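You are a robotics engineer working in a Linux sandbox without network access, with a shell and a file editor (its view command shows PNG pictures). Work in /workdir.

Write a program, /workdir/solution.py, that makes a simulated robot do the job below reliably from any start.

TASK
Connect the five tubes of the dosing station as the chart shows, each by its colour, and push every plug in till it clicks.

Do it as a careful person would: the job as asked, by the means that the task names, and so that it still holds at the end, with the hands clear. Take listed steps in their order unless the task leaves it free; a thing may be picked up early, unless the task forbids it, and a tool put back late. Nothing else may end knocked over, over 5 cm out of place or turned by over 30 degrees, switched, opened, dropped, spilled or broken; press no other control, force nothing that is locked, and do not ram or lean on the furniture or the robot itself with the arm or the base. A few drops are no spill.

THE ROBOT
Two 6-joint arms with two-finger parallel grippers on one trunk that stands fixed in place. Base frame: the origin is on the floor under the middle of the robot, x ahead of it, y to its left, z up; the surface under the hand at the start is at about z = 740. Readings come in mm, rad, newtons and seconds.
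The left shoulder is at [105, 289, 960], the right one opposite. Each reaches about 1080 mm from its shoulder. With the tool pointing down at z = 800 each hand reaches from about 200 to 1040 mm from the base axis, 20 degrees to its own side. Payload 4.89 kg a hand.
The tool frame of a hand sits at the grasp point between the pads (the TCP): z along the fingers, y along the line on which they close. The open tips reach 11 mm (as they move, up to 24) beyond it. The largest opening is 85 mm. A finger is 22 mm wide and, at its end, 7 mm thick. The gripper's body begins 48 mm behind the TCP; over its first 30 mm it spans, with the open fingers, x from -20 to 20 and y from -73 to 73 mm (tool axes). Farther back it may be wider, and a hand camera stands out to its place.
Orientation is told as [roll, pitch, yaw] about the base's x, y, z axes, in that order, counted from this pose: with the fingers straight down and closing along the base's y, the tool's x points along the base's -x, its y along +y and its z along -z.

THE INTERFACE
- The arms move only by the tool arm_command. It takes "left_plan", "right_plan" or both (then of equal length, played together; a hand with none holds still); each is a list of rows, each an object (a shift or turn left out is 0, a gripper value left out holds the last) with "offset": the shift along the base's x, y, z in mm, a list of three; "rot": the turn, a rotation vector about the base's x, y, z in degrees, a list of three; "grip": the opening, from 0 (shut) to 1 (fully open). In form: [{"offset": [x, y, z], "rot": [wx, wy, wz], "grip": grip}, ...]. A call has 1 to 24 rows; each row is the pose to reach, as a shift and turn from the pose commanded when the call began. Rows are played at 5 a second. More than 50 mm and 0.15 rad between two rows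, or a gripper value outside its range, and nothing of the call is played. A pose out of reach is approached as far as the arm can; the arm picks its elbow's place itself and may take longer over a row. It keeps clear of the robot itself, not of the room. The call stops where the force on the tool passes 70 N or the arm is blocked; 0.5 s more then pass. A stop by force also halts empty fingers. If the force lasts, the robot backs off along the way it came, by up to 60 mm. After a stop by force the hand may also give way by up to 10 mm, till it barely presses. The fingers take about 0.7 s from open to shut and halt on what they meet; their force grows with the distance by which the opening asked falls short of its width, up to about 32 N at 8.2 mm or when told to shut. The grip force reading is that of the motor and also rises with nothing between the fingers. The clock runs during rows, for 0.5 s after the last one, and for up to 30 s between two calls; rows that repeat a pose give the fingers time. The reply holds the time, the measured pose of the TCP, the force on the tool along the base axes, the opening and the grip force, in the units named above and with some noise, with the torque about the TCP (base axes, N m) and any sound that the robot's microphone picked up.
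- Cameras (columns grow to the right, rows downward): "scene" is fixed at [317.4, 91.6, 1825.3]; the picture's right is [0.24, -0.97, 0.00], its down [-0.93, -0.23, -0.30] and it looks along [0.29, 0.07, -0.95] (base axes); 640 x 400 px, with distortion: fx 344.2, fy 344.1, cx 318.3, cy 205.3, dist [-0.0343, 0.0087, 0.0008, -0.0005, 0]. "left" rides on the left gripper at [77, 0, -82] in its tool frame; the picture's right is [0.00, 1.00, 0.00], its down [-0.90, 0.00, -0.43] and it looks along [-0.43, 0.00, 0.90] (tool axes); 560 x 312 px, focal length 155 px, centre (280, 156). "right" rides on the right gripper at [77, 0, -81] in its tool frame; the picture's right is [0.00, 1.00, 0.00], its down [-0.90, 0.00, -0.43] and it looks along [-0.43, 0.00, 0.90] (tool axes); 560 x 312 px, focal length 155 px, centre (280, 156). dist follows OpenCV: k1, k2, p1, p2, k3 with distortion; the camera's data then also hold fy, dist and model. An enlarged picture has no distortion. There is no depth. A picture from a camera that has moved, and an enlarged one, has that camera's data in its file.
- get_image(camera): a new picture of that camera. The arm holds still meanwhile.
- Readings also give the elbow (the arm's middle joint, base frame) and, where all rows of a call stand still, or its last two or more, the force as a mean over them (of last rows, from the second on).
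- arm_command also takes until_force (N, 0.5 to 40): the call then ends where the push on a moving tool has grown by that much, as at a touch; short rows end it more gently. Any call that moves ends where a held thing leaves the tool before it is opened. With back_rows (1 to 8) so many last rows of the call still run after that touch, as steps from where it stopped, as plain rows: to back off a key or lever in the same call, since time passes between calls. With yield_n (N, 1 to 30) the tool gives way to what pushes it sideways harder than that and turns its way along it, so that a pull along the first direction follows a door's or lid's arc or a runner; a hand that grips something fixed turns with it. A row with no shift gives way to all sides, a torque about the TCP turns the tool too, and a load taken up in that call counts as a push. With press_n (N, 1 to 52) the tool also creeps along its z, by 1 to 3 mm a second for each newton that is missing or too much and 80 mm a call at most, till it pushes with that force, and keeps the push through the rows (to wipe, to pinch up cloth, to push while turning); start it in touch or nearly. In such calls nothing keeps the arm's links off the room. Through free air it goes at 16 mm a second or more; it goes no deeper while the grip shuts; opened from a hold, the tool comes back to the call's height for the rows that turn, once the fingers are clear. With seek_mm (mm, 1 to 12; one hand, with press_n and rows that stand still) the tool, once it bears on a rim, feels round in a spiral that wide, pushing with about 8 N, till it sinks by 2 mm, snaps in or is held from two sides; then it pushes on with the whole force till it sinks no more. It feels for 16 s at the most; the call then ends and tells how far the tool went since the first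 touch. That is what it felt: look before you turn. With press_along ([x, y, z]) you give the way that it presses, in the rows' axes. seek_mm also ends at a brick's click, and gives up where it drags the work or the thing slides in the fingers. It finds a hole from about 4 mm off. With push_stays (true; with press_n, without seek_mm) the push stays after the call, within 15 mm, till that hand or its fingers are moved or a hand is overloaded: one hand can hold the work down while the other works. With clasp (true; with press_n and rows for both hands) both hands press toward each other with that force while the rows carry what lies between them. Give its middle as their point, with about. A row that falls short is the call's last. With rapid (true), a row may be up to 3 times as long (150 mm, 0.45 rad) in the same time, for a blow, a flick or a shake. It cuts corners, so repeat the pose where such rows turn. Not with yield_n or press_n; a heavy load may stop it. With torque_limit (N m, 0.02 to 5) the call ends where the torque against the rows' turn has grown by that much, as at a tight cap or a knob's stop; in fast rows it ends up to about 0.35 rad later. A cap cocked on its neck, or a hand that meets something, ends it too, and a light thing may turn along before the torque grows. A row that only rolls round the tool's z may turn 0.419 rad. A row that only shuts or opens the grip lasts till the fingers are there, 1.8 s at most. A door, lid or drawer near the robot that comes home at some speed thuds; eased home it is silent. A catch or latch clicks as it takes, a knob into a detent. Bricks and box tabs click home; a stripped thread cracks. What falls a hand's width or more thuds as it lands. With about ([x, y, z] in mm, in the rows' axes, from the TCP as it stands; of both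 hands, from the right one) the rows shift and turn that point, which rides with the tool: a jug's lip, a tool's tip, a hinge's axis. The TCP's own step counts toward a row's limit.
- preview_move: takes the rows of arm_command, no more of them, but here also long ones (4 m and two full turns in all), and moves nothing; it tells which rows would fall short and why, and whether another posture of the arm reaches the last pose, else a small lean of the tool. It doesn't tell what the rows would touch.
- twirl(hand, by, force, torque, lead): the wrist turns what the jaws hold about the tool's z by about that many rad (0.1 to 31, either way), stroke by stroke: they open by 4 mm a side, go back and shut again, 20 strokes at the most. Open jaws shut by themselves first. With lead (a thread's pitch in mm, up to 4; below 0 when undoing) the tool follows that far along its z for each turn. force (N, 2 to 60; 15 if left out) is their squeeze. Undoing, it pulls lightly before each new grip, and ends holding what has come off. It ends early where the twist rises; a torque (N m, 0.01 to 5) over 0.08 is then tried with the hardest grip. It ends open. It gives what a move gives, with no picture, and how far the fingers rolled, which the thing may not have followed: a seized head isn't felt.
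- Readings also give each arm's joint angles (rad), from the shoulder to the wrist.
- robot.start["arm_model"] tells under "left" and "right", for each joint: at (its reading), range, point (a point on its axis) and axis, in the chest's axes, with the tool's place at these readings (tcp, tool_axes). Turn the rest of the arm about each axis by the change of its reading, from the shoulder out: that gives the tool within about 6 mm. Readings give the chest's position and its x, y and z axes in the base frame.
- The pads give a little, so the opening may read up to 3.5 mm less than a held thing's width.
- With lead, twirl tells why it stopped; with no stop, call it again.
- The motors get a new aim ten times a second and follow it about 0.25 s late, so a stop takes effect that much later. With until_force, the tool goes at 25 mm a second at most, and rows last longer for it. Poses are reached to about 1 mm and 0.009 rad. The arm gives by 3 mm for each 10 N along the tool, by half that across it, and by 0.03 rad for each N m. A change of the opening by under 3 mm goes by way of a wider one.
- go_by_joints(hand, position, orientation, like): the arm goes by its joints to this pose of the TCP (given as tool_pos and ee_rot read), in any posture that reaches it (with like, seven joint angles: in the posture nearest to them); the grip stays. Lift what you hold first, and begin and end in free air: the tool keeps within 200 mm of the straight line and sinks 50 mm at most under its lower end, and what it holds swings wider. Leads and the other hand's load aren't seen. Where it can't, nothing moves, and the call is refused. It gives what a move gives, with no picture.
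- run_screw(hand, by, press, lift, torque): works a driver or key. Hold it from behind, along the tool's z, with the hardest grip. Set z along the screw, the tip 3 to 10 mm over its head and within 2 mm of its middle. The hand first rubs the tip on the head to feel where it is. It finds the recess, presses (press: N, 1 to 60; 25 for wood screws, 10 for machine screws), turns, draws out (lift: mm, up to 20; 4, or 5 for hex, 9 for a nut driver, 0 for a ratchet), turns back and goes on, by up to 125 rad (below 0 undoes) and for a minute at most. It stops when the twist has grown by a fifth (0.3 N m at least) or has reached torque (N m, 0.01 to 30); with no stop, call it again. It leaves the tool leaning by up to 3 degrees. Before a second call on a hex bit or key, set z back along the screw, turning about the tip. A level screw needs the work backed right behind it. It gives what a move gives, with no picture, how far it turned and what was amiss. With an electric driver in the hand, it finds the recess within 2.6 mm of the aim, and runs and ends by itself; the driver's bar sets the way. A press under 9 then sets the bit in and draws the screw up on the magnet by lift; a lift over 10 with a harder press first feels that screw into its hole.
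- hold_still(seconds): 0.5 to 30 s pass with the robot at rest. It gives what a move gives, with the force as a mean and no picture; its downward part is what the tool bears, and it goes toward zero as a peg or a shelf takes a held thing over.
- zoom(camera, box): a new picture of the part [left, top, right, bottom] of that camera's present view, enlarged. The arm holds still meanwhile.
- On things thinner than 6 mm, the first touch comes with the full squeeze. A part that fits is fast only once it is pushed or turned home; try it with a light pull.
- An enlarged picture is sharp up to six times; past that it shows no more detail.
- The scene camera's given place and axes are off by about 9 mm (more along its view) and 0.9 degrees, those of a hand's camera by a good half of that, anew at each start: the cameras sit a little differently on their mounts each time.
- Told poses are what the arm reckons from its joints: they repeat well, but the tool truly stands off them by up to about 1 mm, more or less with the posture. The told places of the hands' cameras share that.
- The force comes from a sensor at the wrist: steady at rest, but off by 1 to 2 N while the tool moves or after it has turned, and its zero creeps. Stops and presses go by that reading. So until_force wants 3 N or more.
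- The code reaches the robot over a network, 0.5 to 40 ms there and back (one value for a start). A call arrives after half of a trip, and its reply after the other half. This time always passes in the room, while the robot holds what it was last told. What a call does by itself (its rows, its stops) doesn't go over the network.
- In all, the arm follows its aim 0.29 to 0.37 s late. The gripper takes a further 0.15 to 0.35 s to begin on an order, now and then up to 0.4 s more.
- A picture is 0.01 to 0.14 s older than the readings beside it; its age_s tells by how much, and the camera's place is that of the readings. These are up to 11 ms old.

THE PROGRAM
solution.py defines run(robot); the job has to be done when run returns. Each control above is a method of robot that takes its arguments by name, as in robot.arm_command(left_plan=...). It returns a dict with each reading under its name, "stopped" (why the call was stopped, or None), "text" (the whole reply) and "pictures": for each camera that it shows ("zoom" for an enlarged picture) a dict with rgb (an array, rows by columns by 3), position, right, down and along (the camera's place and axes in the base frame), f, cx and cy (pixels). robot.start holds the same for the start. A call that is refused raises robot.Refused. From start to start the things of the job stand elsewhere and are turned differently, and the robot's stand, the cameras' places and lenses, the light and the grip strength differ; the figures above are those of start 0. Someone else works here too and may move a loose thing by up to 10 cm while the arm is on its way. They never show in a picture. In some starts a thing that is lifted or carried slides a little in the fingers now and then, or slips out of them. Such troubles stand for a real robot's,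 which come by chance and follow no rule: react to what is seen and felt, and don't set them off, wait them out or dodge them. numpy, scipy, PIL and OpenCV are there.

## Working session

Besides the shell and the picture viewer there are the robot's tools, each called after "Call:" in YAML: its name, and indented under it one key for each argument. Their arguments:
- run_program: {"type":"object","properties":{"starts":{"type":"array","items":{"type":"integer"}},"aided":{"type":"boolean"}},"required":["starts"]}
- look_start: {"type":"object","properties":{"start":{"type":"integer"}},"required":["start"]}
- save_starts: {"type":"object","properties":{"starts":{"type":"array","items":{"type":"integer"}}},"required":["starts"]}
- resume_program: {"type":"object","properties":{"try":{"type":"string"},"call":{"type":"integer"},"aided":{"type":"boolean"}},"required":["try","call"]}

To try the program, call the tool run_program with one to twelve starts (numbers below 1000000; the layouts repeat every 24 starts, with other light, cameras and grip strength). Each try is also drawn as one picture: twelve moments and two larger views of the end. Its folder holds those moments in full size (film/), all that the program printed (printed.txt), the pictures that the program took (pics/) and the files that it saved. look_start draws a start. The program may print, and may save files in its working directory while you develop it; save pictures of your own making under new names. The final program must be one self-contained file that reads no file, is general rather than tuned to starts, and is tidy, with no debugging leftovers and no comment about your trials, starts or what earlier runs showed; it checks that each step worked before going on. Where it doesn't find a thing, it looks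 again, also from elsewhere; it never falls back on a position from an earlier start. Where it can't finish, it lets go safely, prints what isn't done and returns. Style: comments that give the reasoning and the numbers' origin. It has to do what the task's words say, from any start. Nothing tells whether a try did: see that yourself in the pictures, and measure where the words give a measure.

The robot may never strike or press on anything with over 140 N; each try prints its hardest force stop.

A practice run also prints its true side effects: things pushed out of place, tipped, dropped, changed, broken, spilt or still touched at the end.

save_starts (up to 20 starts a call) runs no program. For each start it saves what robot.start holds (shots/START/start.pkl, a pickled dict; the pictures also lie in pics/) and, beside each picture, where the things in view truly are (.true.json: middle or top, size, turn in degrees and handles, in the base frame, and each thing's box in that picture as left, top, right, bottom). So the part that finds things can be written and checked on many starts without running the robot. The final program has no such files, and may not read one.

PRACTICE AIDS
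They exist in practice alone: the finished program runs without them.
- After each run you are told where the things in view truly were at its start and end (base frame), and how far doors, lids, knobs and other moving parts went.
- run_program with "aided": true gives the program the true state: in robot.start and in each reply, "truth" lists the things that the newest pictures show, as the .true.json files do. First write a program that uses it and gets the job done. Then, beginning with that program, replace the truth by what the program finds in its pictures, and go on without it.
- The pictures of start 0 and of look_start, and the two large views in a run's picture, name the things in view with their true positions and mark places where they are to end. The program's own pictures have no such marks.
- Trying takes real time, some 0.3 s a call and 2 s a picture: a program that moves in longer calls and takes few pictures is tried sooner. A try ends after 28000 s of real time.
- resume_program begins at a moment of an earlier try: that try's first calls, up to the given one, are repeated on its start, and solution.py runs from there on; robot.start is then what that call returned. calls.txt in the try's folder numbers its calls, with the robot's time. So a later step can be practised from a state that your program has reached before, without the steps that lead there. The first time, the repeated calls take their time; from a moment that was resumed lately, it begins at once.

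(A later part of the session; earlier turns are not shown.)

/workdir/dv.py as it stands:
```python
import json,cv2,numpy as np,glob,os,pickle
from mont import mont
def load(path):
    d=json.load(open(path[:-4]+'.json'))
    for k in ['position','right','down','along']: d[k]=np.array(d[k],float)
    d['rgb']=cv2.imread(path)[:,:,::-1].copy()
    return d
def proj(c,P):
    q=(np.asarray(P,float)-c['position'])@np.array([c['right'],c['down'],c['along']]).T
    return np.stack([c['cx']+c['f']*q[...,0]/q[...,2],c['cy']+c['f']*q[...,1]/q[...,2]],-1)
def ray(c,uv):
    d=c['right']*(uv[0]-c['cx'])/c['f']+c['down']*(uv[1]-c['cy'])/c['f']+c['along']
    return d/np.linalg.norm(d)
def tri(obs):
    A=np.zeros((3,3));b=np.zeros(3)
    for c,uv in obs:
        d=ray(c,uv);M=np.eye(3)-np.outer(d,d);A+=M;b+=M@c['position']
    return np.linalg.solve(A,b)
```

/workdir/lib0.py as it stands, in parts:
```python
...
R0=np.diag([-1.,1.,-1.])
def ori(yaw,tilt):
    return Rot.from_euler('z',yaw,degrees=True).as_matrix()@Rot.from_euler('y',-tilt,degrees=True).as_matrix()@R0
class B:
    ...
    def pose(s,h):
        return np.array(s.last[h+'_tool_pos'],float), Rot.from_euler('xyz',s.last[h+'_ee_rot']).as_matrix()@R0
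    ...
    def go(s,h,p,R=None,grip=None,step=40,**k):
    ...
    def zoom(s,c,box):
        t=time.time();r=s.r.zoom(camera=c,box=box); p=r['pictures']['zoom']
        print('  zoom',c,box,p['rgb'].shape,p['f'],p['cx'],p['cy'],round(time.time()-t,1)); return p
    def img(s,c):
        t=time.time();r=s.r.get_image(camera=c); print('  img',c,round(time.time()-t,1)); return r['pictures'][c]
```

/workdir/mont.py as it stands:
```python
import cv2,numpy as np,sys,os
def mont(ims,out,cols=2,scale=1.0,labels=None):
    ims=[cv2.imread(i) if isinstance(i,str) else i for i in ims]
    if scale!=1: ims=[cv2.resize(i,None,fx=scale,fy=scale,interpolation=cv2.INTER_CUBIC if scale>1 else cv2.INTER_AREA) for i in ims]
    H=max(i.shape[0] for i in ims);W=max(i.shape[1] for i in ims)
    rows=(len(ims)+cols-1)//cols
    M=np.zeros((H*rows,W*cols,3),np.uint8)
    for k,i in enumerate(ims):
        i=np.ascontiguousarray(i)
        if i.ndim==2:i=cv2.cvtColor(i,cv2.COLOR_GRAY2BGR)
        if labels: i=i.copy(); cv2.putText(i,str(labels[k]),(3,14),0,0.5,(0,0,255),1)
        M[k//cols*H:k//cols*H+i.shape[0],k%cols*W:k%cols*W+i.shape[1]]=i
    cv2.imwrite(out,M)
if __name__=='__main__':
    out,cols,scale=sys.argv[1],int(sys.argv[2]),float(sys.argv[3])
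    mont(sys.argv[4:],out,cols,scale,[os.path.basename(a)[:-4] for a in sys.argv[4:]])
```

View /workdir/v/b.png

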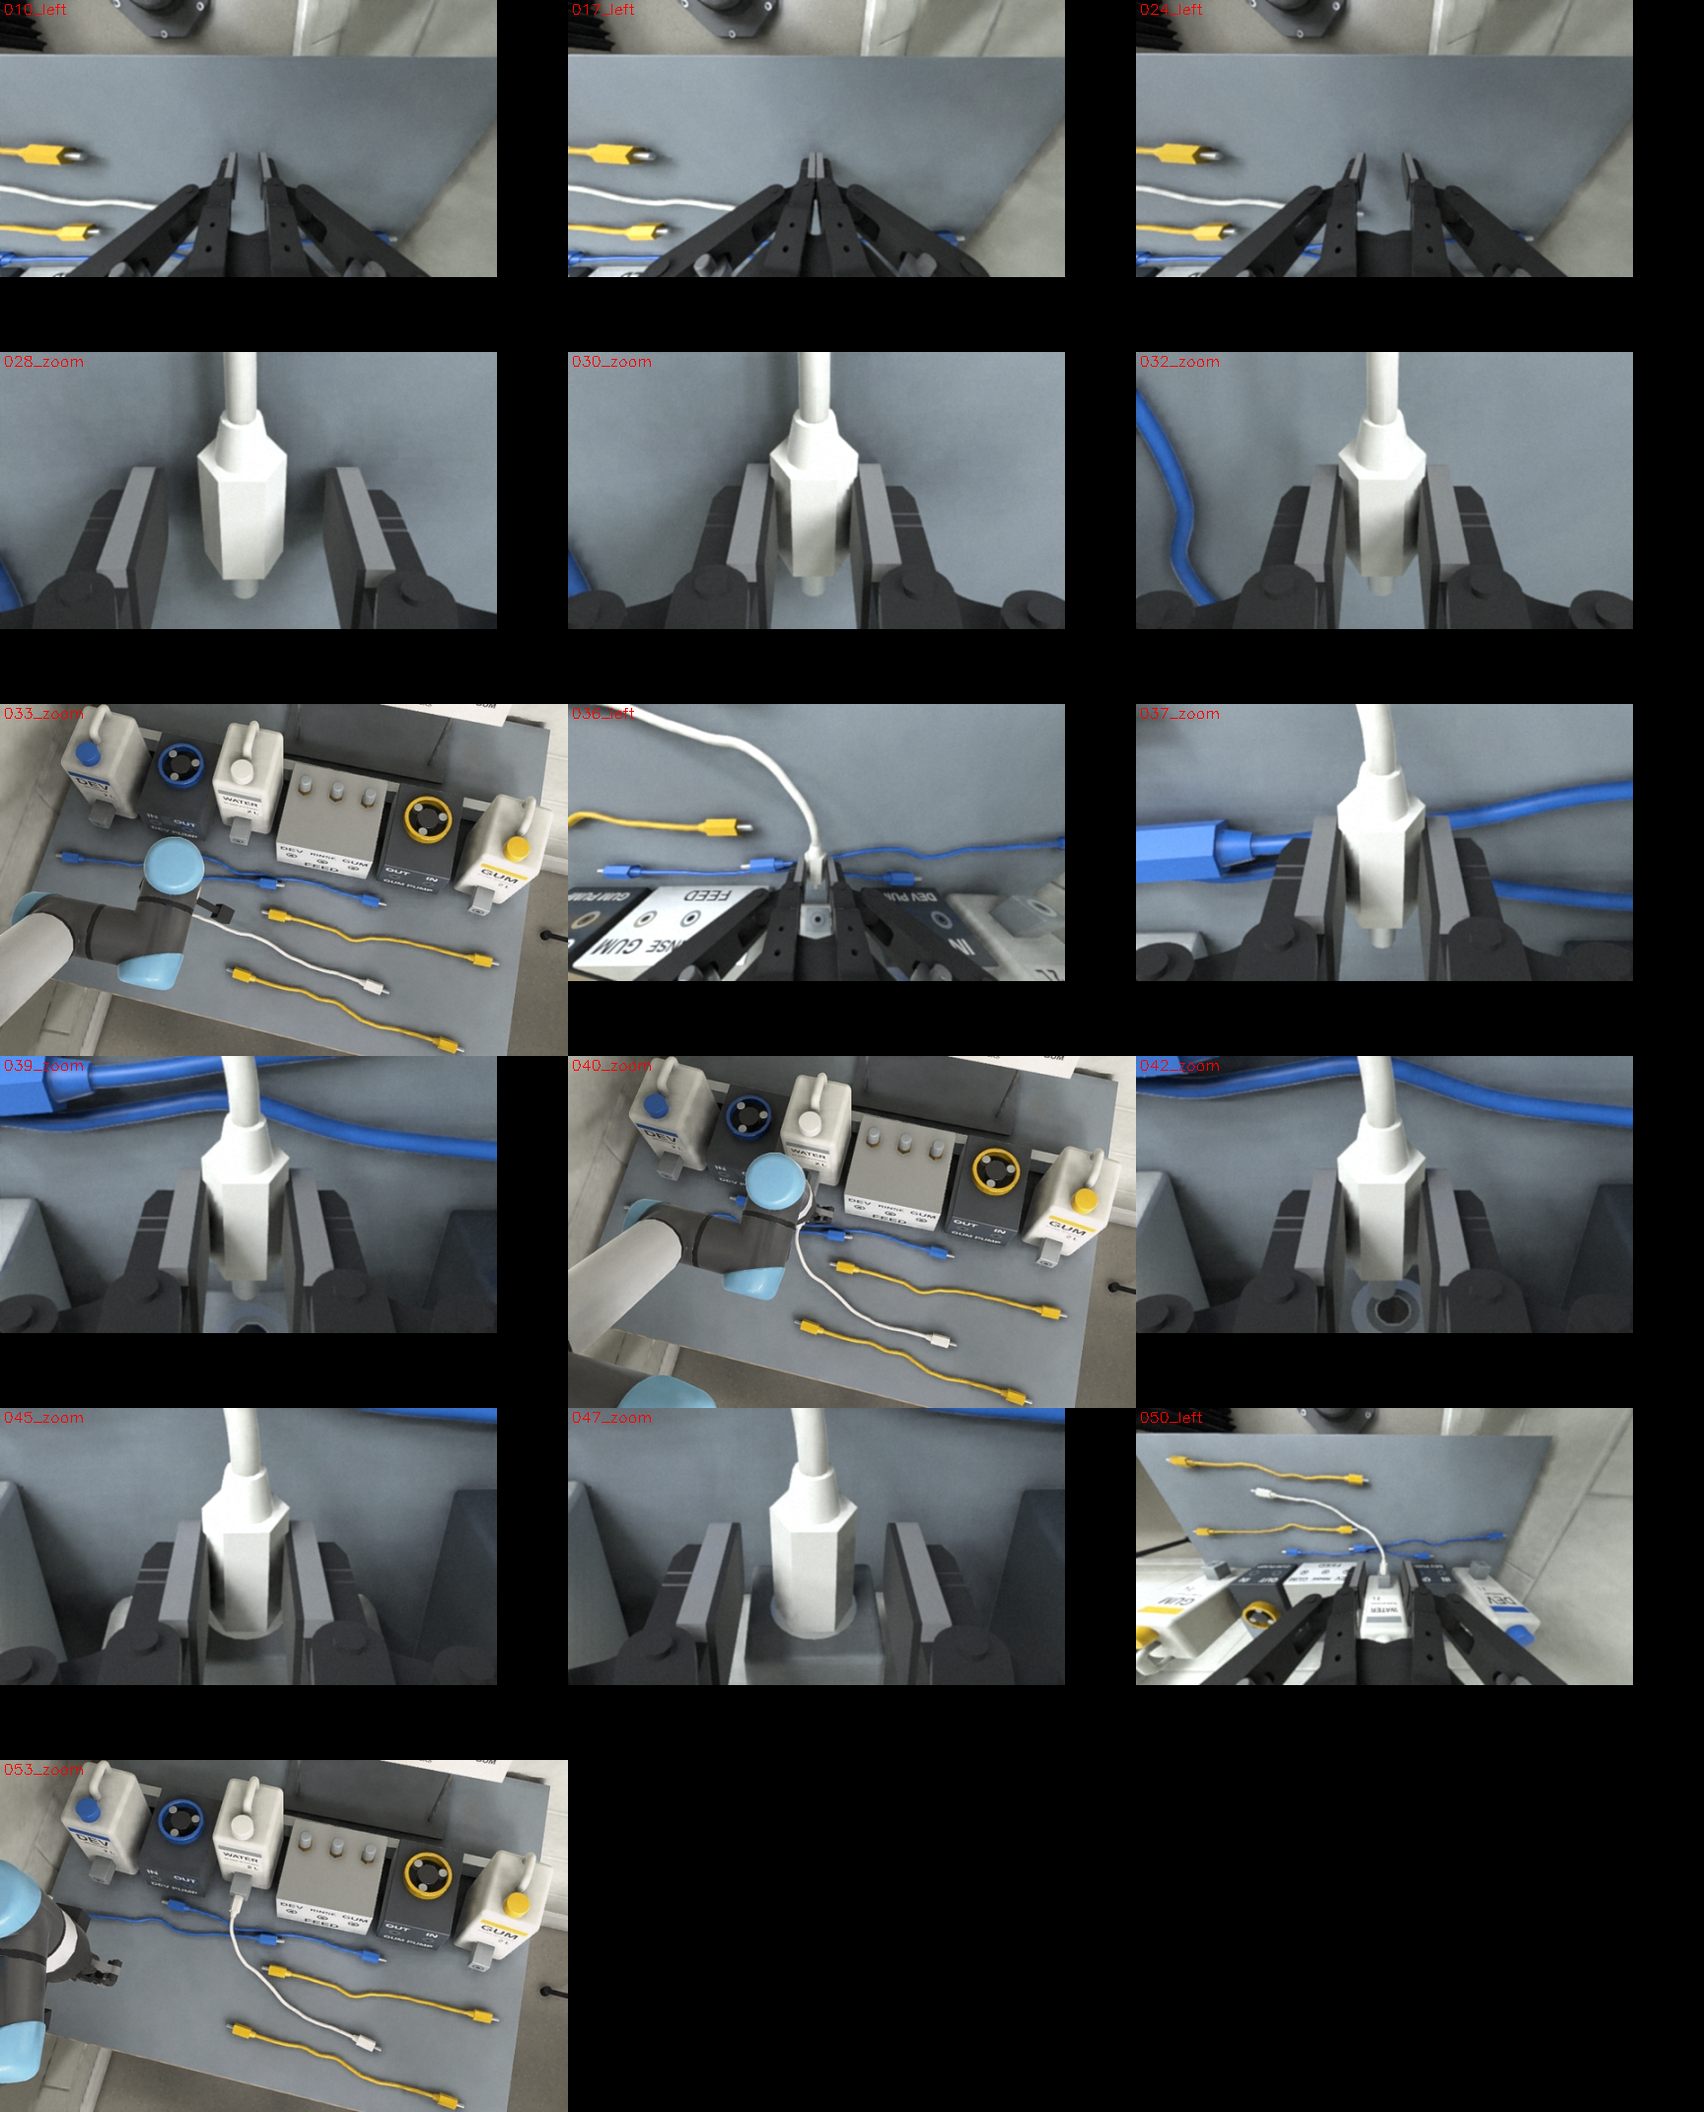

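```bash
cd /workdir; cat >> dv.py <<'EOF'
def projd(c,P):
    q=(np.asarray(P,float)-c['position'])@np.array([c['right'],c['down'],c['along']]).T
    x=q[...,0]/q[...,2];y=q[...,1]/q[...,2]
    if 'dist' in c:
        k1,k2,p1,p2,k3=c['dist'];r2=x*x+y*y;g=1+k1*r2+k2*r2*r2+k3*r2**3
        x,y=x*g+2*p1*x*y+p2*(r2+2*x*x),y*g+p1*(r2+2*y*y)+2*p2*x*y
    return np.stack([c['cx']+c['f']*x,c['cy']+c.get('fy',c['f'])*y],-1)
def rect(c,o,u,v,w,h):
    P=np.array(o,float)+np.arange(w)[None,:,None]*np.array(u,float)+np.arange(h)[:,None,None]*np.array(v,float)
    uv=projd(c,P).astype(np.float32)
    return cv2.remap(c['rgb'],uv[...,0],uv[...,1],cv2.INTER_CUBIC)
OFF={0:(-50,50),1:(0,0),2:(0,0),3:(0,0),4:(0,100),5:(0,0),6:(0,0),7:(0,0),8:(0,0),9:(0,0),10:(0,0),11:(0,0),12:(0,0),13:(-100,0),14:(0,0),15:(50,50),16:(0,0),17:(-50,50),18:(-50,100),19:(0,0),20:(0,0),21:(-50,50),22:(-50,50),23:(0,0)}
EOF
python3 - <<'EOF'
from dv import *
ims=[]
for s in [2,20,4,11]:
    c=load(f'shots/{s}/pics/000_scene.png'); ox,oy=OFF[s]
    im=rect(c,[1150+ox,800+oy,740],[0,-2,0],[-2,0,0],620,420)[:,:,::-1].copy()
    for y in range(-400,801,100):
        cv2.line(im,((800-y)//2,0),((800-y)//2,420),(0,0,255),1); cv2.putText(im,str(y),((800-y)//2,415),0,0.35,(0,255,255))
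    for x in range(400,1101,100):
        cv2.line(im,(0,(1150-x)//2),(620,(1150-x)//2),(0,0,255),1); cv2.putText(im,str(x),(0,(1150-x)//2),0,0.35,(0,255,255))
    ims.append(im)
mont(ims,'v/a.png',2)
# chart corners
c0=load('shots/2/pics/000_scene.png');c1=load('shots/9/pics/000_scene.png');c2=load('shots/12/pics/000_scene.png')
print(tri([(c0,(288,83)),(c1,(398,104)),(c2,(430,128))]), tri([(c0,(435,116)),(c1,(472,211)),(c2,(525,168))]),tri([(c1,(448,11)),(c2,(471,15))]),tri([(c1,(563,72)),(c2,(587,18))]))
EOF
```

```text
[916.69144648 285.43822586 986.50054482] [ 914.61052356 -123.47985737  990.10412224] [1000.26686667  305.94465811 1220.4891809 ] [1043.50937741  -35.38634631 1207.6530424 ]
```

View /workdir/v/a.png

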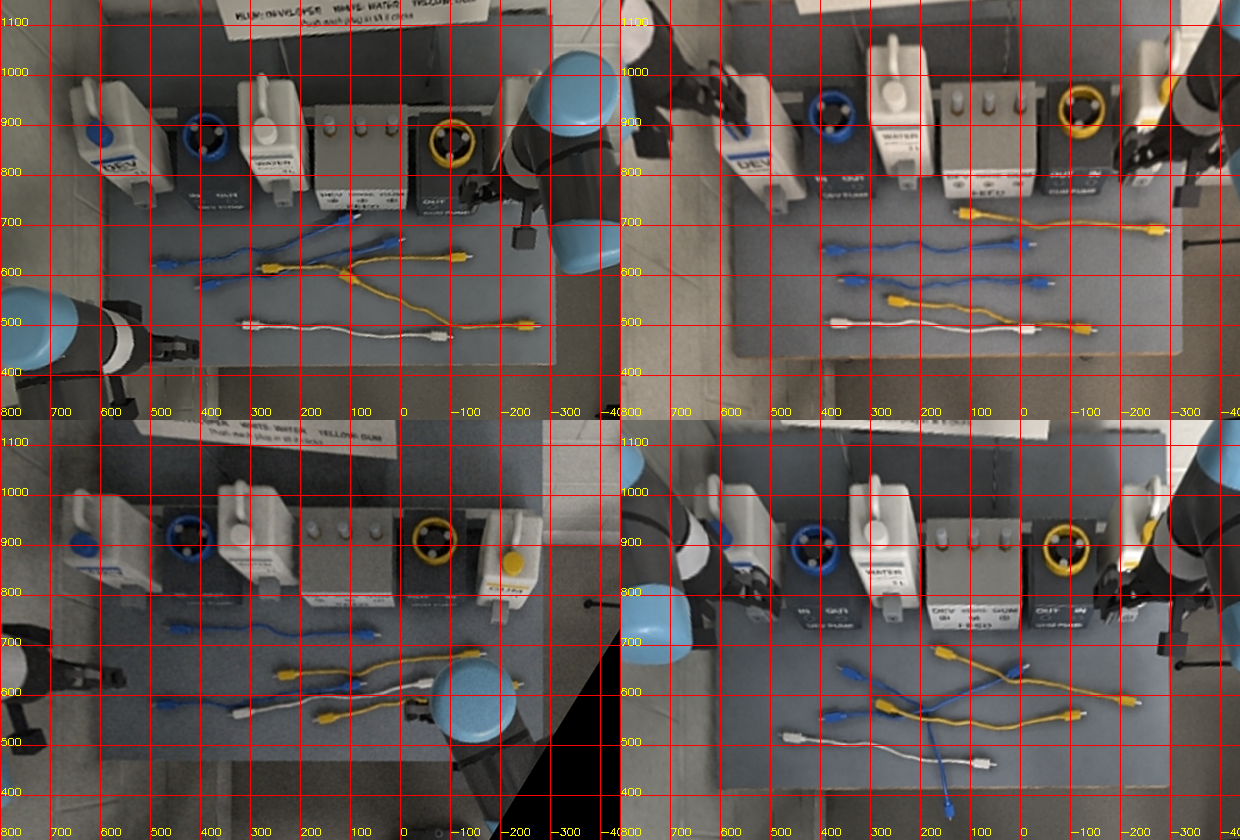

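```bash
cd /workdir; sed -i 's/4:(0,100),5/4:(50,100),5/' dv.py; python3 - <<'EOF'
from dv import *
ims=[]
for s,cam in [(20,'scene'),(11,'scene'),(1,'left'),(19,'left')]:
    c=load(f'shots/{s}/pics/000_{cam}.png'); ox,oy=OFF[s]
    im=rect(c,[500+ox,900+oy,0],[0,-2,0],[-2,0,0],250,300)[:,:,::-1].copy()
    for y in range(400,901,100):
        cv2.line(im,((900-y)//2,0),((900-y)//2,420),(0,0,255),1); cv2.putText(im,str(y),((900-y)//2,295),0,0.35,(0,255,255))
    ims.append(im)
mont(ims,'v/a.png',4)
ims=[]
for s in range(24):
    c=load(f'shots/{s}/pics/000_scene.png'); ox,oy=OFF[s]
    ims.append(rect(c,[1005+ox,310+oy,1215],[0,-1.5,0],[-0.56,0,-1.39],300,170)[:,:,::-1])
mont(ims,'v/b.png',5,labels=list(range(24)))
EOF
```

```text
(no output)
```

View /workdir/v/a.png

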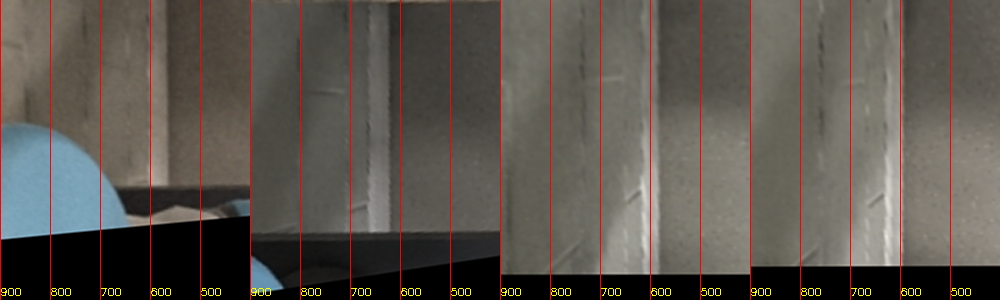

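View /workdir/v/b.png

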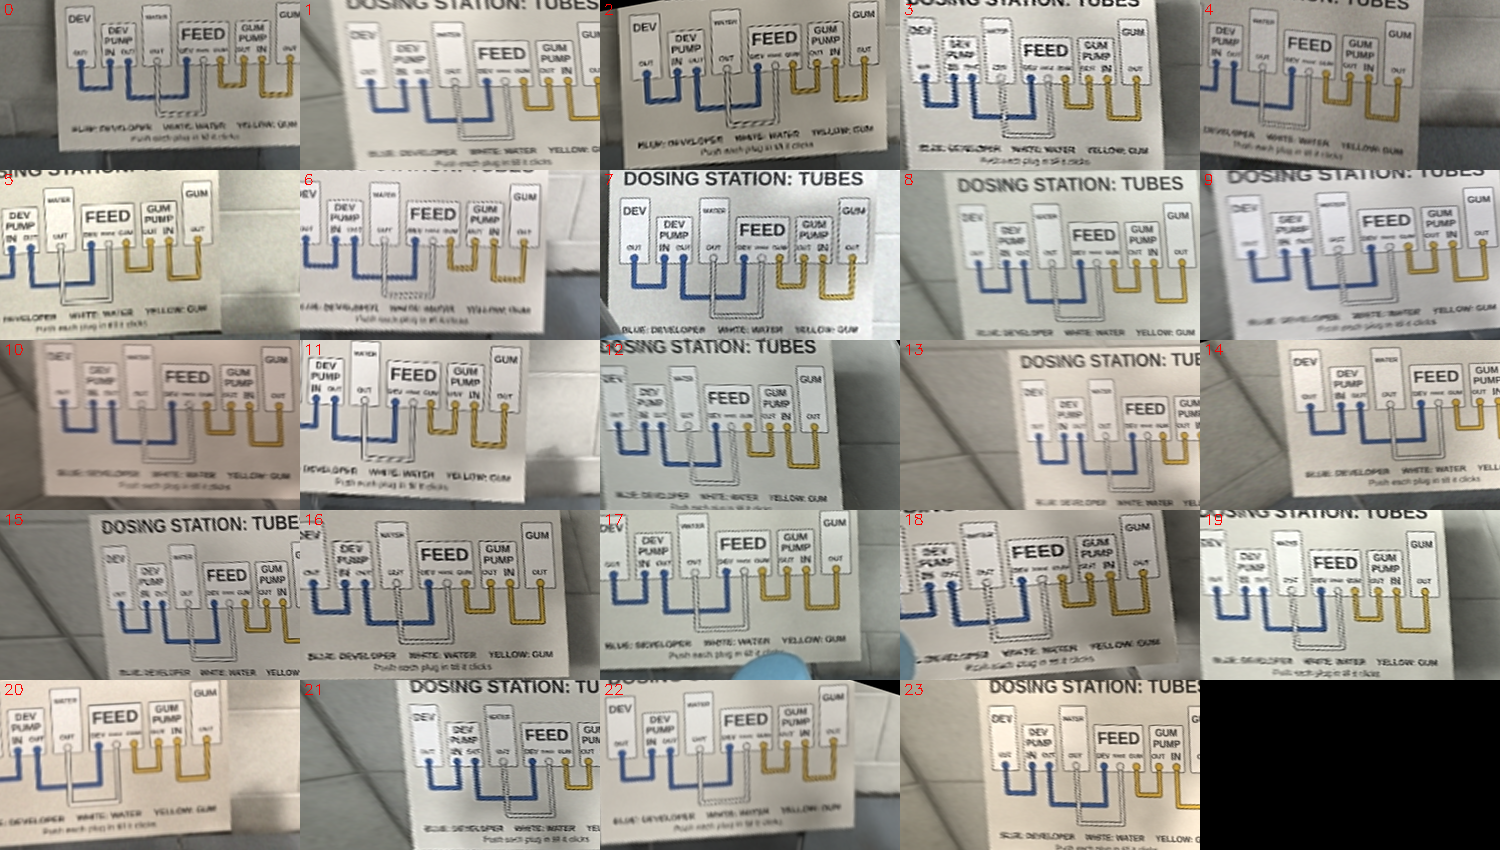

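```bash
cd /workdir
cat lib0.py > solution.py; cat >> solution.py <<'EOF'
def ori3(yaw,tilt,roll=0):
    return Rot.from_euler('ZXY',[yaw,roll,-tilt],degrees=True).as_matrix()@R0
def zoom_at(b,h,P,mag):
    p,R=b.pose(h); C=p+R@[77,0,-82]; q=R.T@(np.array(P)-C)
    d=q@[-.431,0,.902]; u=280+155.1*q[1]/d; v=156+155.1*(q@[-.902,0,-.431])/d
    w,hh=280/mag,156/mag
    u=np.clip(u,w,560-w);v=np.clip(v,hh,312-hh)
    return b.zoom(h,[float(u-w),float(v-hh),float(u+w),float(v+hh)])
def run(robot):
    b=B(robot)
    L=robot.start['left_tool_pos'][0]
    ox,oy={615:(-50,50),550:(0,0),674:(0,0),448:(0,0),485:(50,50)}[int(L)]
    O=np.array([ox,oy,0.])
    b.go('right',[450,-400,1050])
    b.go('left',[520,200,1100],ori(0,20)); b.img('left')
    F=O+[740,68,790]
    for h in ['left','right']:
        b.go(h,O+[600,150 if h=='left' else 50,1050],ori(0,0),grip=1.0); b.go(h,b.pose(h)[0])
        for y in [440,145,-150]: zoom_at(b,h,O+[580,y,740],3)
        for yaw,tilt,roll,cam in [(0,35,0,[-230,0,110]),(45,25,0,[-190,-50,130]),(0,5,0,[-190,0,170]),(-45,25,0,[-190,50,130]),(0,30,25,[-170,0,110]),(0,30,-25,[-170,0,110])]:
            R=ori3(yaw,tilt,roll); p=F+cam-R@[77,0,-82]
            b.go(h,p,R); b.go(h,p,R)
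            zoom_at(b,h,F,3)
        for y in ([460,350,225] if h=='left' else [-91,-215]):
            R=ori3(0,30,20 if y>400 else 0); p=O+[740,y,790]+[-200,-20 if y>400 else 0,110]-R@[77,0,-82]
            b.go(h,p,R); zoom_at(b,h,O+[730,y,790],3)
        b.go(h,[450,330 if h=='left' else -400,1050],ori(0,0))
EOF
```

```text
(no output)
```

Call:
run_program:
  starts: [0,10,12,15]

```text
start 0: the program ran to its end; ended at 60 s after 61 calls; force stops 0; side effects: none; picture: runs/005_start0/film.png
truly, at the start (base frame, mm): blue tube middle [620.0, 391.0, 745.0]; blue plug middle [600.0, 577.0, 748.0], turned 6.0 degrees; blue plug middle [638.0, 204.0, 748.0], turned 6.0 degrees; blue tube middle [654.0, 204.0, 745.0]; blue plug middle [662.0, 391.0, 748.0], turned -2.0 degrees; blue plug middle [649.0, 16.0, 748.0], turned -2.0 degrees; white tube middle [522.0, 163.0, 745.0]; white plug middle [546.0, 349.0, 748.0], turned -8.0 degrees; white plug middle [497.0, -23.0, 748.0], turned -8.0 degrees; yellow tube middle [585.0, -9.0, 745.0]; yellow plug middle [583.0, 179.0, 748.0], turned 1.0 degrees; yellow plug middle [589.0, -196.0, 748.0], turned 1.0 degrees; yellow tube middle [448.0, 27.0, 745.0]; yellow plug middle [464.0, 214.0, 748.0], turned -5.0 degrees; yellow plug middle [431.0, -160.0, 748.0], turned -5.0 degrees; developer can middle [742.0, 526.0, 851.0], turned -93.0 degrees
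truly, at the end (base frame, mm): blue tube middle [620.0, 391.0, 745.0]; blue plug middle [600.0, 577.0, 748.0], turned 6.0 degrees; blue plug middle [638.0, 204.0, 748.0], turned 6.0 degrees; blue tube middle [654.0, 204.0, 745.0]; blue plug middle [662.0, 391.0, 748.0], turned -2.0 degrees; blue plug middle [649.0, 16.0, 748.0], turned -2.0 degrees; white tube middle [522.0, 163.0, 745.0]; white plug middle [546.0, 349.0, 748.0], turned -8.0 degrees; white plug middle [497.0, -23.0, 748.0], turned -8.0 degrees; yellow tube middle [585.0, -9.0, 745.0]; yellow plug middle [583.0, 179.0, 748.0], turned 1.0 degrees; yellow plug middle [589.0, -196.0, 748.0], turned 1.0 degrees; yellow tube middle [448.0, 27.0, 745.0]; yellow plug middle [464.0, 214.0, 748.0], turned -5.0 degrees; yellow plug middle [431.0, -160.0, 748.0], turned -5.0 degrees; water can middle [770.0, 275.0, 851.0], turned -90.0 degrees
t [584.3, 118.7, 885.2] [-0.004, -0.093, 0.002] [-0.4, 0.2, -0.1] 85.2 [0.639, 0.691, 0.0, 1.323, 2.087, 1.628, 0.635]
  cmd {} stopped None t 45.4 real 0.8 []
  at [583.6, 117.5, 884.9] [0.004, -0.091, 0.002] [0.0, -0.2, 0.1] 85.2 [0.635, 0.686, 0.0, 1.333, 2.096, 1.621, 0.632]
  zoom right [186.58402945764834, 153.13864733628466, 373.25069612431497, 257.13864733628463] (312, 560, 3) 465.1 280.1 8.7 0.7
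  cmd {} stopped None t 47.5 real 1.7 []
  at [574.2, 94.3, 878.3] [0.002, -0.433, -0.791] [-0.2, 1.4, -1.4] 85.2 [0.74, 0.71, 0.0, 1.356, 2.087, 2.002, 1.527]
  cmd {} stopped None t 48.4 real 1.3 []
  at [574.1, 94.2, 878.3] [0.002, -0.433, -0.782] [-0.1, 1.5, -1.6] 85.2 [0.74, 0.709, 0.0, 1.36, 2.091, 2.004, 1.517]
  zoom right [257.93073456068544, 109.66673251899928, 444.59740122735207, 213.66673251899928] (312, 560, 3) 465.1 66.3 138.9 0.6
  cmd {} stopped None t 50.6 real 1.9 []
  at [627.5, 131.4, 870.7] [0.491, -0.473, -0.241] [0.8, 1.0, -0.9] 85.2 [0.595, 0.716, 0.0, 1.658, 3.04, 1.553, 0.723]
  cmd {} stopped None t 51.5 real 0.9 []
  at [627.6, 131.4, 870.8] [0.49, -0.471, -0.241] [0.2, 0.9, -0.2] 85.2 [0.595, 0.716, 0.0, 1.658, 3.04, 1.553, 0.723]
  zoom right [150.5663076079975, 114.66520581914651, 337.2329742746641, 218.6652058191465] (312, 560, 3) 465.2 388.3 123.9 0.8
  cmd {} stopped None t 53.6 real 1.7 []
  at [628.0, 105.1, 870.6] [-0.485, -0.471, 0.234] [2.1, 0.0, -1.7] 85.2 [0.763, 0.822, 0.0, 1.29, 2.253, 2.222, 0.599]
  cmd {} stopped None t 54.5 real 1.5 []
  at [627.2, 104.0, 869.6] [-0.499, -0.47, 0.243] [1.6, 0.5, -1.5] 85.2 [0.764, 0.824, 0.0, 1.292, 2.25, 2.231, 0.597]
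  zoom right [223.46543372907064, 115.95447196331912, 410.13210039573727, 219.95447196331912] (312, 560, 3) 465.2 169.6 120.0 0.7
  cmd {} stopped None t 56.0 real 1.0 []
  at [597.6, -41.4, 868.0] [-0.004, -0.523, 0.007] [0.3, 0.7, -1.4] 85.2 [0.497, 0.504, 0.0, 1.937, 2.911, 1.812, 0.433]
  zoom right [186.8493031475271, 115.67310098695836, 373.51596981419374, 219.67310098695836] (312, 560, 3) 465.1 279.6 120.9 0.7
  cmd {} stopped None t 57.6 real 1.3 []
  at [598.4, -164.4, 867.4] [0.005, -0.522, -0.005] [0.8, 0.8, -1.2] 85.2 [0.271, 0.393, 0.0, 2.15, 3.049, 1.702, 0.241]
  zoom right [186.14718529221074, 115.83516894700989, 372.81385195887736, 219.8351689470099] (312, 560, 3) 465.1 281.6 120.6 0.8
  cmd {} stopped None t 60.1 real 2.1 []
  at [449.5, -400.0, 1049.5] [0.0, -0.007, 0.004] [0.1, 0.2, -0.2] 85.2 [-0.3, -0.286, 0.0, 2.054, 1.775, 1.569, -0.304]

start 10: the program ran to its end; ended at 58 s after 61 calls; force stops 0; side effects: none; picture: runs/005_start10/film.png
truly, at the start (base frame, mm): blue tube middle [652.0, 287.0, 745.0]; blue plug middle [647.0, 475.0, 748.0], turned 1.0 degrees; blue plug middle [654.0, 100.0, 748.0], turned 1.0 degrees; blue tube middle [621.0, 170.0, 745.0]; blue plug middle [592.0, 355.0, 748.0], turned 9.0 degrees; blue plug middle [652.0, -15.0, 748.0], turned 9.0 degrees; white tube middle [475.0, 141.0, 745.0]; white plug middle [476.0, 329.0, 748.0], turned -1.0 degrees; white plug middle [473.0, -46.0, 748.0], turned -1.0 degrees; yellow tube middle [600.0, -46.0, 745.0]; yellow plug middle [591.0, 142.0, 748.0], turned 3.0 degrees; yellow plug middle [612.0, -233.0, 748.0], turned 3.0 degrees; yellow tube middle [534.0, -5.0, 745.0]; yellow plug middle [531.0, 183.0, 748.0], turned 1.0 degrees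; yellow plug middle [536.0, -192.0, 748.0], turned 1.0 degrees; gum can middle [819.0, -215.0, 851.0], turned -90.0 degrees
truly, at the end (base frame, mm): blue tube middle [652.0, 287.0, 745.0]; blue plug middle [647.0, 475.0, 748.0], turned 1.0 degrees; blue plug middle [654.0, 100.0, 748.0], turned 1.0 degrees; blue tube middle [621.0, 170.0, 745.0]; blue plug middle [592.0, 355.0, 748.0], turned 9.0 degrees; blue plug middle [652.0, -15.0, 748.0], turned 9.0 degrees; white tube middle [475.0, 141.0, 745.0]; white plug middle [476.0, 329.0, 748.0], turned -1.0 degrees; white plug middle [473.0, -46.0, 748.0], turned -1.0 degrees; yellow tube middle [600.0, -46.0, 745.0]; yellow plug middle [591.0, 142.0, 748.0], turned 3.0 degrees; yellow plug middle [612.0, -233.0, 748.0], turned 3.0 degrees; yellow tube middle [534.0, -5.0, 745.0]; yellow plug middle [531.0, 183.0, 748.0], turned 1.0 degrees; yellow plug middle [536.0, -192.0, 748.0], turned 1.0 degrees; developer pump middle [815.0, 348.0, 796.0], turned -92.0 degrees
]
  at [634.0, 67.3, 884.8] [0.002, -0.088, -0.002] [0.1, -0.1, 0.2] 85.1 [0.539, 0.691, 0.0, 1.325, 2.093, 1.614, 0.539]
  cmd {} stopped None t 43.9 real 0.7 []
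  at [634.3, 68.2, 885.0] [0.002, -0.088, 0.0] [-0.1, -0.1, 0.0] 85.1 [0.539, 0.693, 0.0, 1.321, 2.091, 1.614, 0.538]
  zoom right [186.40599777505884, 153.06250526783796, 373.07266444172546, 257.062505267838] (312, 560, 3) 465.1 280.7 8.7 0.7
  cmd {} stopped None t 45.9 real 1.9 []
  at [623.5, 44.1, 879.1] [-0.002, -0.438, -0.789] [3.1, 0.6, 1.7] 85.1 [0.644, 0.702, 0.0, 1.381, 2.145, 2.005, 1.421]
  cmd {} stopped None t 46.8 real 1.3 []
  at [623.6, 44.1, 877.9] [-0.003, -0.438, -0.787] [3.3, 0.7, 1.9] 85.1 [0.646, 0.703, 0.0, 1.381, 2.147, 2.005, 1.419]
  zoom right [259.201360890664, 109.58790902049492, 445.8680275573306, 213.58790902049492] (312, 560, 3) 465.1 62.4 139.2 0.6
  cmd {} stopped None t 48.9 real 1.7 []
  at [677.7, 82.2, 870.9] [0.49, -0.468, -0.229] [-0.3, -0.1, 1.3] 85.1 [0.483, 0.717, 0.0, 1.648, 3.025, 1.475, 0.627]
  cmd {} stopped None t 49.7 real 0.8 []
  at [677.4, 81.1, 869.9] [0.49, -0.468, -0.238] [-0.1, 0.1, 1.3] 85.1 [0.485, 0.719, 0.0, 1.651, 3.028, 1.48, 0.634]
  zoom right [150.92669460755963, 115.48117170314578, 337.59336127422625, 219.48117170314578] (312, 560, 3) 465.1 387.2 121.5 0.7
  cmd {} stopped None t 51.8 real 1.8 []
  at [678.4, 54.8, 871.0] [-0.487, -0.477, 0.243] [1.5, -0.2, -0.8] 85.1 [0.667, 0.817, 0.0, 1.326, 2.363, 2.206, 0.473]
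  cmd {} stopped None t 52.7 real 1.5 []
  at [678.0, 54.0, 869.8] [-0.496, -0.473, 0.238] [1.4, 0.2, -0.9] 85.1 [0.668, 0.82, 0.0, 1.319, 2.347, 2.213, 0.483]
  zoom right [223.69020303217854, 115.29158293938443, 410.3568696988452, 219.29158293938443] (312, 560, 3) 465.1 168.9 122.1 0.7
  cmd {} stopped None t 54.1 real 1.3 []
  at [646.8, -90.7, 868.0] [0.003, -0.524, -0.002] [0.7, 0.2, 0.1] 85.1 [0.377, 0.522, 0.0, 1.915, 2.93, 1.754, 0.332]
  zoom right [186.34136677680664, 115.8791746097684, 373.00803344347327, 219.8791746097684] (312, 560, 3) 465.1 281.0 120.3 0.8
  cmd {} stopped None t 55.6 real 1.2 []
  at [648.5, -215.4, 867.5] [0.004, -0.52, 0.0] [1.2, 0.4, 0.3] 85.1 [0.145, 0.429, 0.0, 2.089, 3.035, 1.641, 0.126]
  zoom right [186.64462807939282, 115.89192433456844, 373.31129474605945, 219.89192433456844] (312, 560, 3) 465.1 280.1 120.3 0.9
  cmd {} stopped None t 58.1 real 1.9 []
  at [449.6, -399.8, 1049.7] [-0.005, -0.007, 0.003] [0.0, -0.1, -0.1] 85.1 [-0.297, -0.286, 0.0, 2.054, 1.777, 1.573, -0.302]

start 12: the program ran to its end; ended at 58 s after 61 calls; force stops 0; side effects: none; picture: runs/005_start12/film.png
truly, at the start (base frame, mm): blue tube middle [701.0, 287.0, 745.0]; blue plug middle [697.0, 475.0, 748.0], turned -1.0 degrees; blue plug middle [722.0, 101.0, 748.0], turned 11.0 degrees; blue tube middle [522.0, 247.0, 745.0]; blue plug middle [545.0, 433.0, 748.0], turned -7.0 degrees; blue plug middle [502.0, 61.0, 748.0], turned -7.0 degrees; white tube middle [500.0, 150.0, 745.0]; white plug middle [511.0, 337.0, 748.0], turned -4.0 degrees; white plug middle [488.0, -37.0, 748.0], turned -4.0 degrees; yellow tube middle [685.0, 81.0, 745.0]; yellow plug middle [674.0, 268.0, 748.0], turned 4.0 degrees;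 yellow plug middle [702.0, -106.0, 748.0], turned 4.0 degrees; yellow tube middle [558.0, -5.0, 745.0]; yellow plug middle [607.0, 176.0, 748.0], turned -15.0 degrees; yellow plug middle [509.0, -186.0, 748.0], turned -15.0 degrees; gum can middle [819.0, -215.0, 851.0], turned -90.0 degrees
truly, at the end (base frame, mm): blue tube middle [701.0, 287.0, 745.0]; blue plug middle [697.0, 475.0, 748.0], turned -1.0 degrees; blue plug middle [722.0, 101.0, 748.0], turned 11.0 degrees; blue tube middle [522.0, 247.0, 745.0]; blue plug middle [545.0, 433.0, 748.0], turned -7.0 degrees; blue plug middle [502.0, 61.0, 748.0], turned -7.0 degrees; white tube middle [500.0, 150.0, 745.0]; white plug middle [511.0, 337.0, 748.0], turned -4.0 degrees; white plug middle [488.0, -37.0, 748.0], turned -4.0 degrees; yellow tube middle [685.0, 81.0, 745.0]; yellow plug middle [674.0, 268.0, 748.0], turned 4.0 degrees; yellow plug middle [702.0, -106.0, 748.0], turned 4.0 degrees; yellow tube middle [558.0, -5.0, 745.0]; yellow plug middle [607.0, 176.0, 748.0], turned -15.0 degrees; yellow plug middle [509.0, -186.0, 748.0], turned -15.0 degrees; water can middle [800.0, 227.0, 851.0], turned -90.0 degrees
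eal 1.4 []
  at [633.6, 68.0, 884.5] [-0.005, -0.096, 0.002] [0.4, 0.0, 0.0] 85.2 [0.543, 0.691, 0.0, 1.326, 2.098, 1.625, 0.539]
  cmd {} stopped None t 43.8 real 0.7 []
  at [634.3, 67.8, 885.2] [0.003, -0.087, -0.005] [0.2, 0.2, 0.4] 85.2 [0.539, 0.691, 0.0, 1.323, 2.091, 1.613, 0.543]
  zoom right [186.93267442246838, 153.05591939460774, 373.599341089135, 257.0559193946077] (312, 560, 3) 465.1 279.3 8.7 0.8
  cmd {} stopped None t 45.9 real 1.9 []
  at [623.7, 44.1, 878.2] [0.003, -0.433, -0.784] [-1.5, 0.8, -2.3] 85.2 [0.642, 0.7, 0.0, 1.391, 2.161, 1.998, 1.41]
  cmd {} stopped None t 46.8 real 1.4 []
  at [623.7, 44.3, 878.2] [-0.005, -0.438, -0.778] [-1.5, 0.3, -1.5] 85.2 [0.644, 0.703, 0.0, 1.384, 2.15, 2.005, 1.41]
  zoom right [258.519201379576, 109.90276472761357, 445.1858680462426, 213.90276472761357] (312, 560, 3) 465.1 64.5 138.3 0.6
  cmd {} stopped None t 49.0 real 2.0 []
  at [677.9, 81.5, 870.8] [0.49, -0.47, -0.243] [-0.3, 0.2, 0.8] 85.2 [0.487, 0.717, 0.0, 1.649, 3.028, 1.485, 0.639]
  cmd {} stopped None t 49.9 real 0.9 []
  at [677.8, 81.2, 870.5] [0.492, -0.468, -0.243] [-0.3, 0.1, 0.6] 85.2 [0.485, 0.717, 0.0, 1.651, 3.028, 1.484, 0.639]
  zoom right [150.73769856564348, 114.95151460137657, 337.4043652323101, 218.95151460137657] (312, 560, 3) 465.1 387.8 123.0 0.7
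  cmd {} stopped None t 52.0 real 1.7 []
  at [677.4, 55.0, 870.7] [-0.49, -0.466, 0.243] [1.7, 0.8, 0.6] 85.2 [0.668, 0.817, 0.0, 1.319, 2.346, 2.206, 0.475]
  cmd {} stopped None t 52.9 real 1.5 []
  at [678.0, 53.7, 870.1] [-0.492, -0.468, 0.235] [1.6, 1.0, 0.5] 85.2 [0.667, 0.819, 0.0, 1.318, 2.342, 2.208, 0.483]
  zoom right [223.76301564582423, 115.5351383162716, 410.42968231249085, 219.5351383162716] (312, 560, 3) 465.2 168.7 121.5 0.6
  cmd {} stopped None t 54.4 real 1.5 []
  at [647.2, -90.6, 868.0] [-0.002, -0.531, 0.002] [0.5, 0.4, 1.0] 85.2 [0.38, 0.524, 0.0, 1.915, 2.939, 1.761, 0.33]
  zoom right [186.42119338272687, 115.18707005980488, 373.0878600493935, 219.18707005980488] (312, 560, 3) 465.1 280.7 122.4 0.8
  cmd {} stopped None t 55.9 real 1.0 []
  at [648.3, -215.3, 867.0] [0.008, -0.524, -0.005] [1.4, 0.3, 1.0] 85.2 [0.143, 0.431, 0.0, 2.093, 3.042, 1.635, 0.129]
  zoom right [186.5586265315581, 115.95846979387878, 373.22529319822473, 219.95846979387878] (312, 560, 3) 465.2 280.3 120.0 0.8
  cmd {} stopped None t 58.4 real 1.6 []
  at [449.2, -399.2, 1050.0] [-0.002, 0.0, 0.002] [0.0, 0.2, -0.1] 85.2 [-0.297, -0.281, 0.0, 2.047, 1.766, 1.573, -0.298]

start 15: the program ran to its end; ended at 61 s after 61 calls; force stops 0; side effects: none; picture: runs/005_start15/film.png
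truly, at the start (base frame, mm): blue tube middle [723.0, 358.0, 745.0]; blue plug middle [705.0, 545.0, 748.0], turned 5.0 degrees; blue plug middle [740.0, 171.0, 748.0], turned 5.0 degrees; blue tube middle [677.0, 220.0, 746.0]; blue plug middle [673.0, 407.0, 748.0], turned 6.0 degrees; blue plug middle [650.0, 36.0, 748.0], turned -15.0 degrees; white tube middle [558.0, 124.0, 746.0]; white plug middle [555.0, 311.0, 748.0], turned -1.0 degrees; white plug middle [594.0, -57.0, 749.0], turned 24.0 degrees; yellow tube middle [692.0, 98.0, 745.0]; yellow plug middle [652.0, 281.0, 748.0], turned 13.0 degrees; yellow plug middle [734.0, -85.0, 748.0], turned 12.0 degrees; yellow tube middle [562.0, 19.0, 745.0]; yellow plug middle [592.0, 204.0, 748.0], turned -10.0 degrees; yellow plug middle [530.0, -166.0, 748.0], turned -8.0 degrees; gum can middle [860.0, -175.0, 851.0], turned -92.0 degrees
truly, at the end (base frame, mm): blue tube middle [723.0, 358.0, 745.0]; blue plug middle [705.0, 545.0, 748.0], turned 5.0 degrees; blue plug middle [740.0, 171.0, 748.0], turned 5.0 degrees; blue tube middle [677.0, 220.0, 746.0]; blue plug middle [673.0, 407.0, 748.0], turned 6.0 degrees; blue plug middle [650.0, 36.0, 748.0], turned -15.0 degrees; white tube middle [558.0, 124.0, 746.0]; white plug middle [555.0, 311.0, 748.0], turned -1.0 degrees; white plug middle [594.0, -57.0, 749.0], turned 24.0 degrees; yellow tube middle [692.0, 98.0, 745.0]; yellow plug middle [652.0, 281.0, 748.0], turned 13.0 degrees; yellow plug middle [734.0, -85.0, 748.0], turned 12.0 degrees; yellow tube middle [562.0, 19.0, 745.0]; yellow plug middle [592.0, 204.0, 748.0], turned -10.0 degrees; yellow plug middle [530.0, -166.0, 748.0], turned -8.0 degrees
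 []
  at [683.2, 118.0, 884.9] [-0.004, -0.083, -0.004] [0.1, 1.0, 0.0] 85.2 [0.564, 0.866, 0.0, 1.007, 1.941, 1.618, 0.564]
  cmd {} stopped None t 46.2 real 0.7 []
  at [684.0, 118.0, 885.0] [-0.005, -0.091, 0.007] [0.0, 0.9, 0.0] 85.2 [0.564, 0.864, 0.0, 1.011, 1.95, 1.623, 0.555]
  zoom right [186.52571493022106, 152.90815136256919, 373.1923815968877, 256.9081513625692] (312, 560, 3) 465.1 280.4 9.3 0.7
  cmd {} stopped None t 48.3 real 1.9 []
  at [674.1, 94.0, 877.7] [0.003, -0.433, -0.785] [0.4, 0.2, 1.1] 85.2 [0.654, 0.862, 0.0, 1.091, 2.016, 2.0, 1.426]
  cmd {} stopped None t 49.2 real 1.3 []
  at [674.2, 94.3, 878.1] [0.003, -0.435, -0.785] [0.5, -0.1, 0.9] 85.2 [0.656, 0.862, 0.0, 1.089, 2.014, 2.0, 1.426]
  zoom right [257.99906553807335, 109.46474468280246, 444.66573220474, 213.46474468280246] (312, 560, 3) 465.1 66.0 139.5 0.5
  cmd {} stopped None t 51.4 real 1.4 []
  at [726.5, 131.6, 871.2] [0.489, -0.473, -0.243] [-0.3, -0.5, 0.0] 85.2 [0.518, 0.843, 0.0, 1.396, 2.902, 1.508, 0.663]
  cmd {} stopped None t 52.3 real 0.9 []
  at [728.7, 131.9, 869.9] [0.499, -0.471, -0.239] [-0.1, -0.4, 0.1] 85.2 [0.513, 0.848, 0.0, 1.395, 2.911, 1.494, 0.656]
  zoom right [149.4281630461739, 115.11432622925781, 336.0948297128406, 219.1143262292578] (312, 560, 3) 465.1 391.7 122.7 0.7
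  cmd {} stopped None t 54.6 real 2.1 []
  at [727.5, 104.4, 870.8] [-0.496, -0.471, 0.241] [0.0, 2.3, 0.6] 85.2 [0.679, 0.979, 0.0, 1.004, 2.183, 2.215, 0.492]
  cmd {} stopped None t 55.5 real 1.5 []
  at [727.5, 104.4, 870.7] [-0.496, -0.471, 0.241] [0.3, 2.1, 0.3] 85.2 [0.679, 0.979, 0.0, 1.004, 2.183, 2.215, 0.492]
  zoom right [223.3500892261356, 114.93226054914982, 410.0167558928022, 218.93226054914982] (312, 560, 3) 465.2 169.9 123.3 0.6
  cmd {} stopped None t 57.0 real 1.2 []
  at [697.9, -41.6, 867.2] [0.003, -0.524, -0.005] [-0.2, 1.1, 0.1] 85.2 [0.421, 0.641, 0.0, 1.691, 2.817, 1.775, 0.374]
  zoom right [187.1541741728708, 115.97704970296152, 373.8208408395374, 219.97704970296152] (312, 560, 3) 465.2 278.5 120.0 0.8
  cmd {} stopped None t 58.5 real 1.1 []
  at [697.4, -164.3, 867.7] [0.003, -0.522, -0.005] [-0.4, 1.0, 0.4] 85.2 [0.225, 0.538, 0.0, 1.892, 2.941, 1.681, 0.199]
  zoom right [186.2332300567088, 116.00775392153179, 372.89989672337543, 220.0077539215318] (312, 560, 3) 465.1 281.3 120.0 0.8
  cmd {} stopped None t 61.3 real 2.4 []
  at [450.4, -399.8, 1050.0] [0.002, -0.003, 0.005] [0.1, 0.6, 0.0] 85.2 [-0.3, -0.281, 0.0, 2.049, 1.77, 1.567, -0.305]
```

```bash
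cd /workdir; ls runs/005_start0/pics/*.png | xargs -n1 basename | tr '\n' ' '; python3 - <<'EOF'
from dv import *
ims=[]
for s in [0,10,12,15]:
    f=sorted(glob.glob(f'runs/005_start{s}/pics/*zoom.png'))
    ims+= [f[i] for i in {0:[9,10,11],10:[9,3,22],12:[11,4,21],15:[22,7,5]}[s]]
mont(ims,'v/a.png',3,0.9)
EOF
```

```text
000_left.png 000_right.png 000_scene.png 003_left.png 007_zoom.png 008_zoom.png 009_zoom.png 012_zoom.png 016_zoom.png 019_zoom.png 023_zoom.png 026_zoom.png 030_zoom.png 032_zoom.png 034_zoom.png 037_zoom.png 042_zoom.png 043_zoom.png 044_zoom.png 047_zoom.png 051_zoom.png 054_zoom.png 058_zoom.png 061_zoom.png 065_zoom.png 067_zoom.png 069_zoom.png 
```

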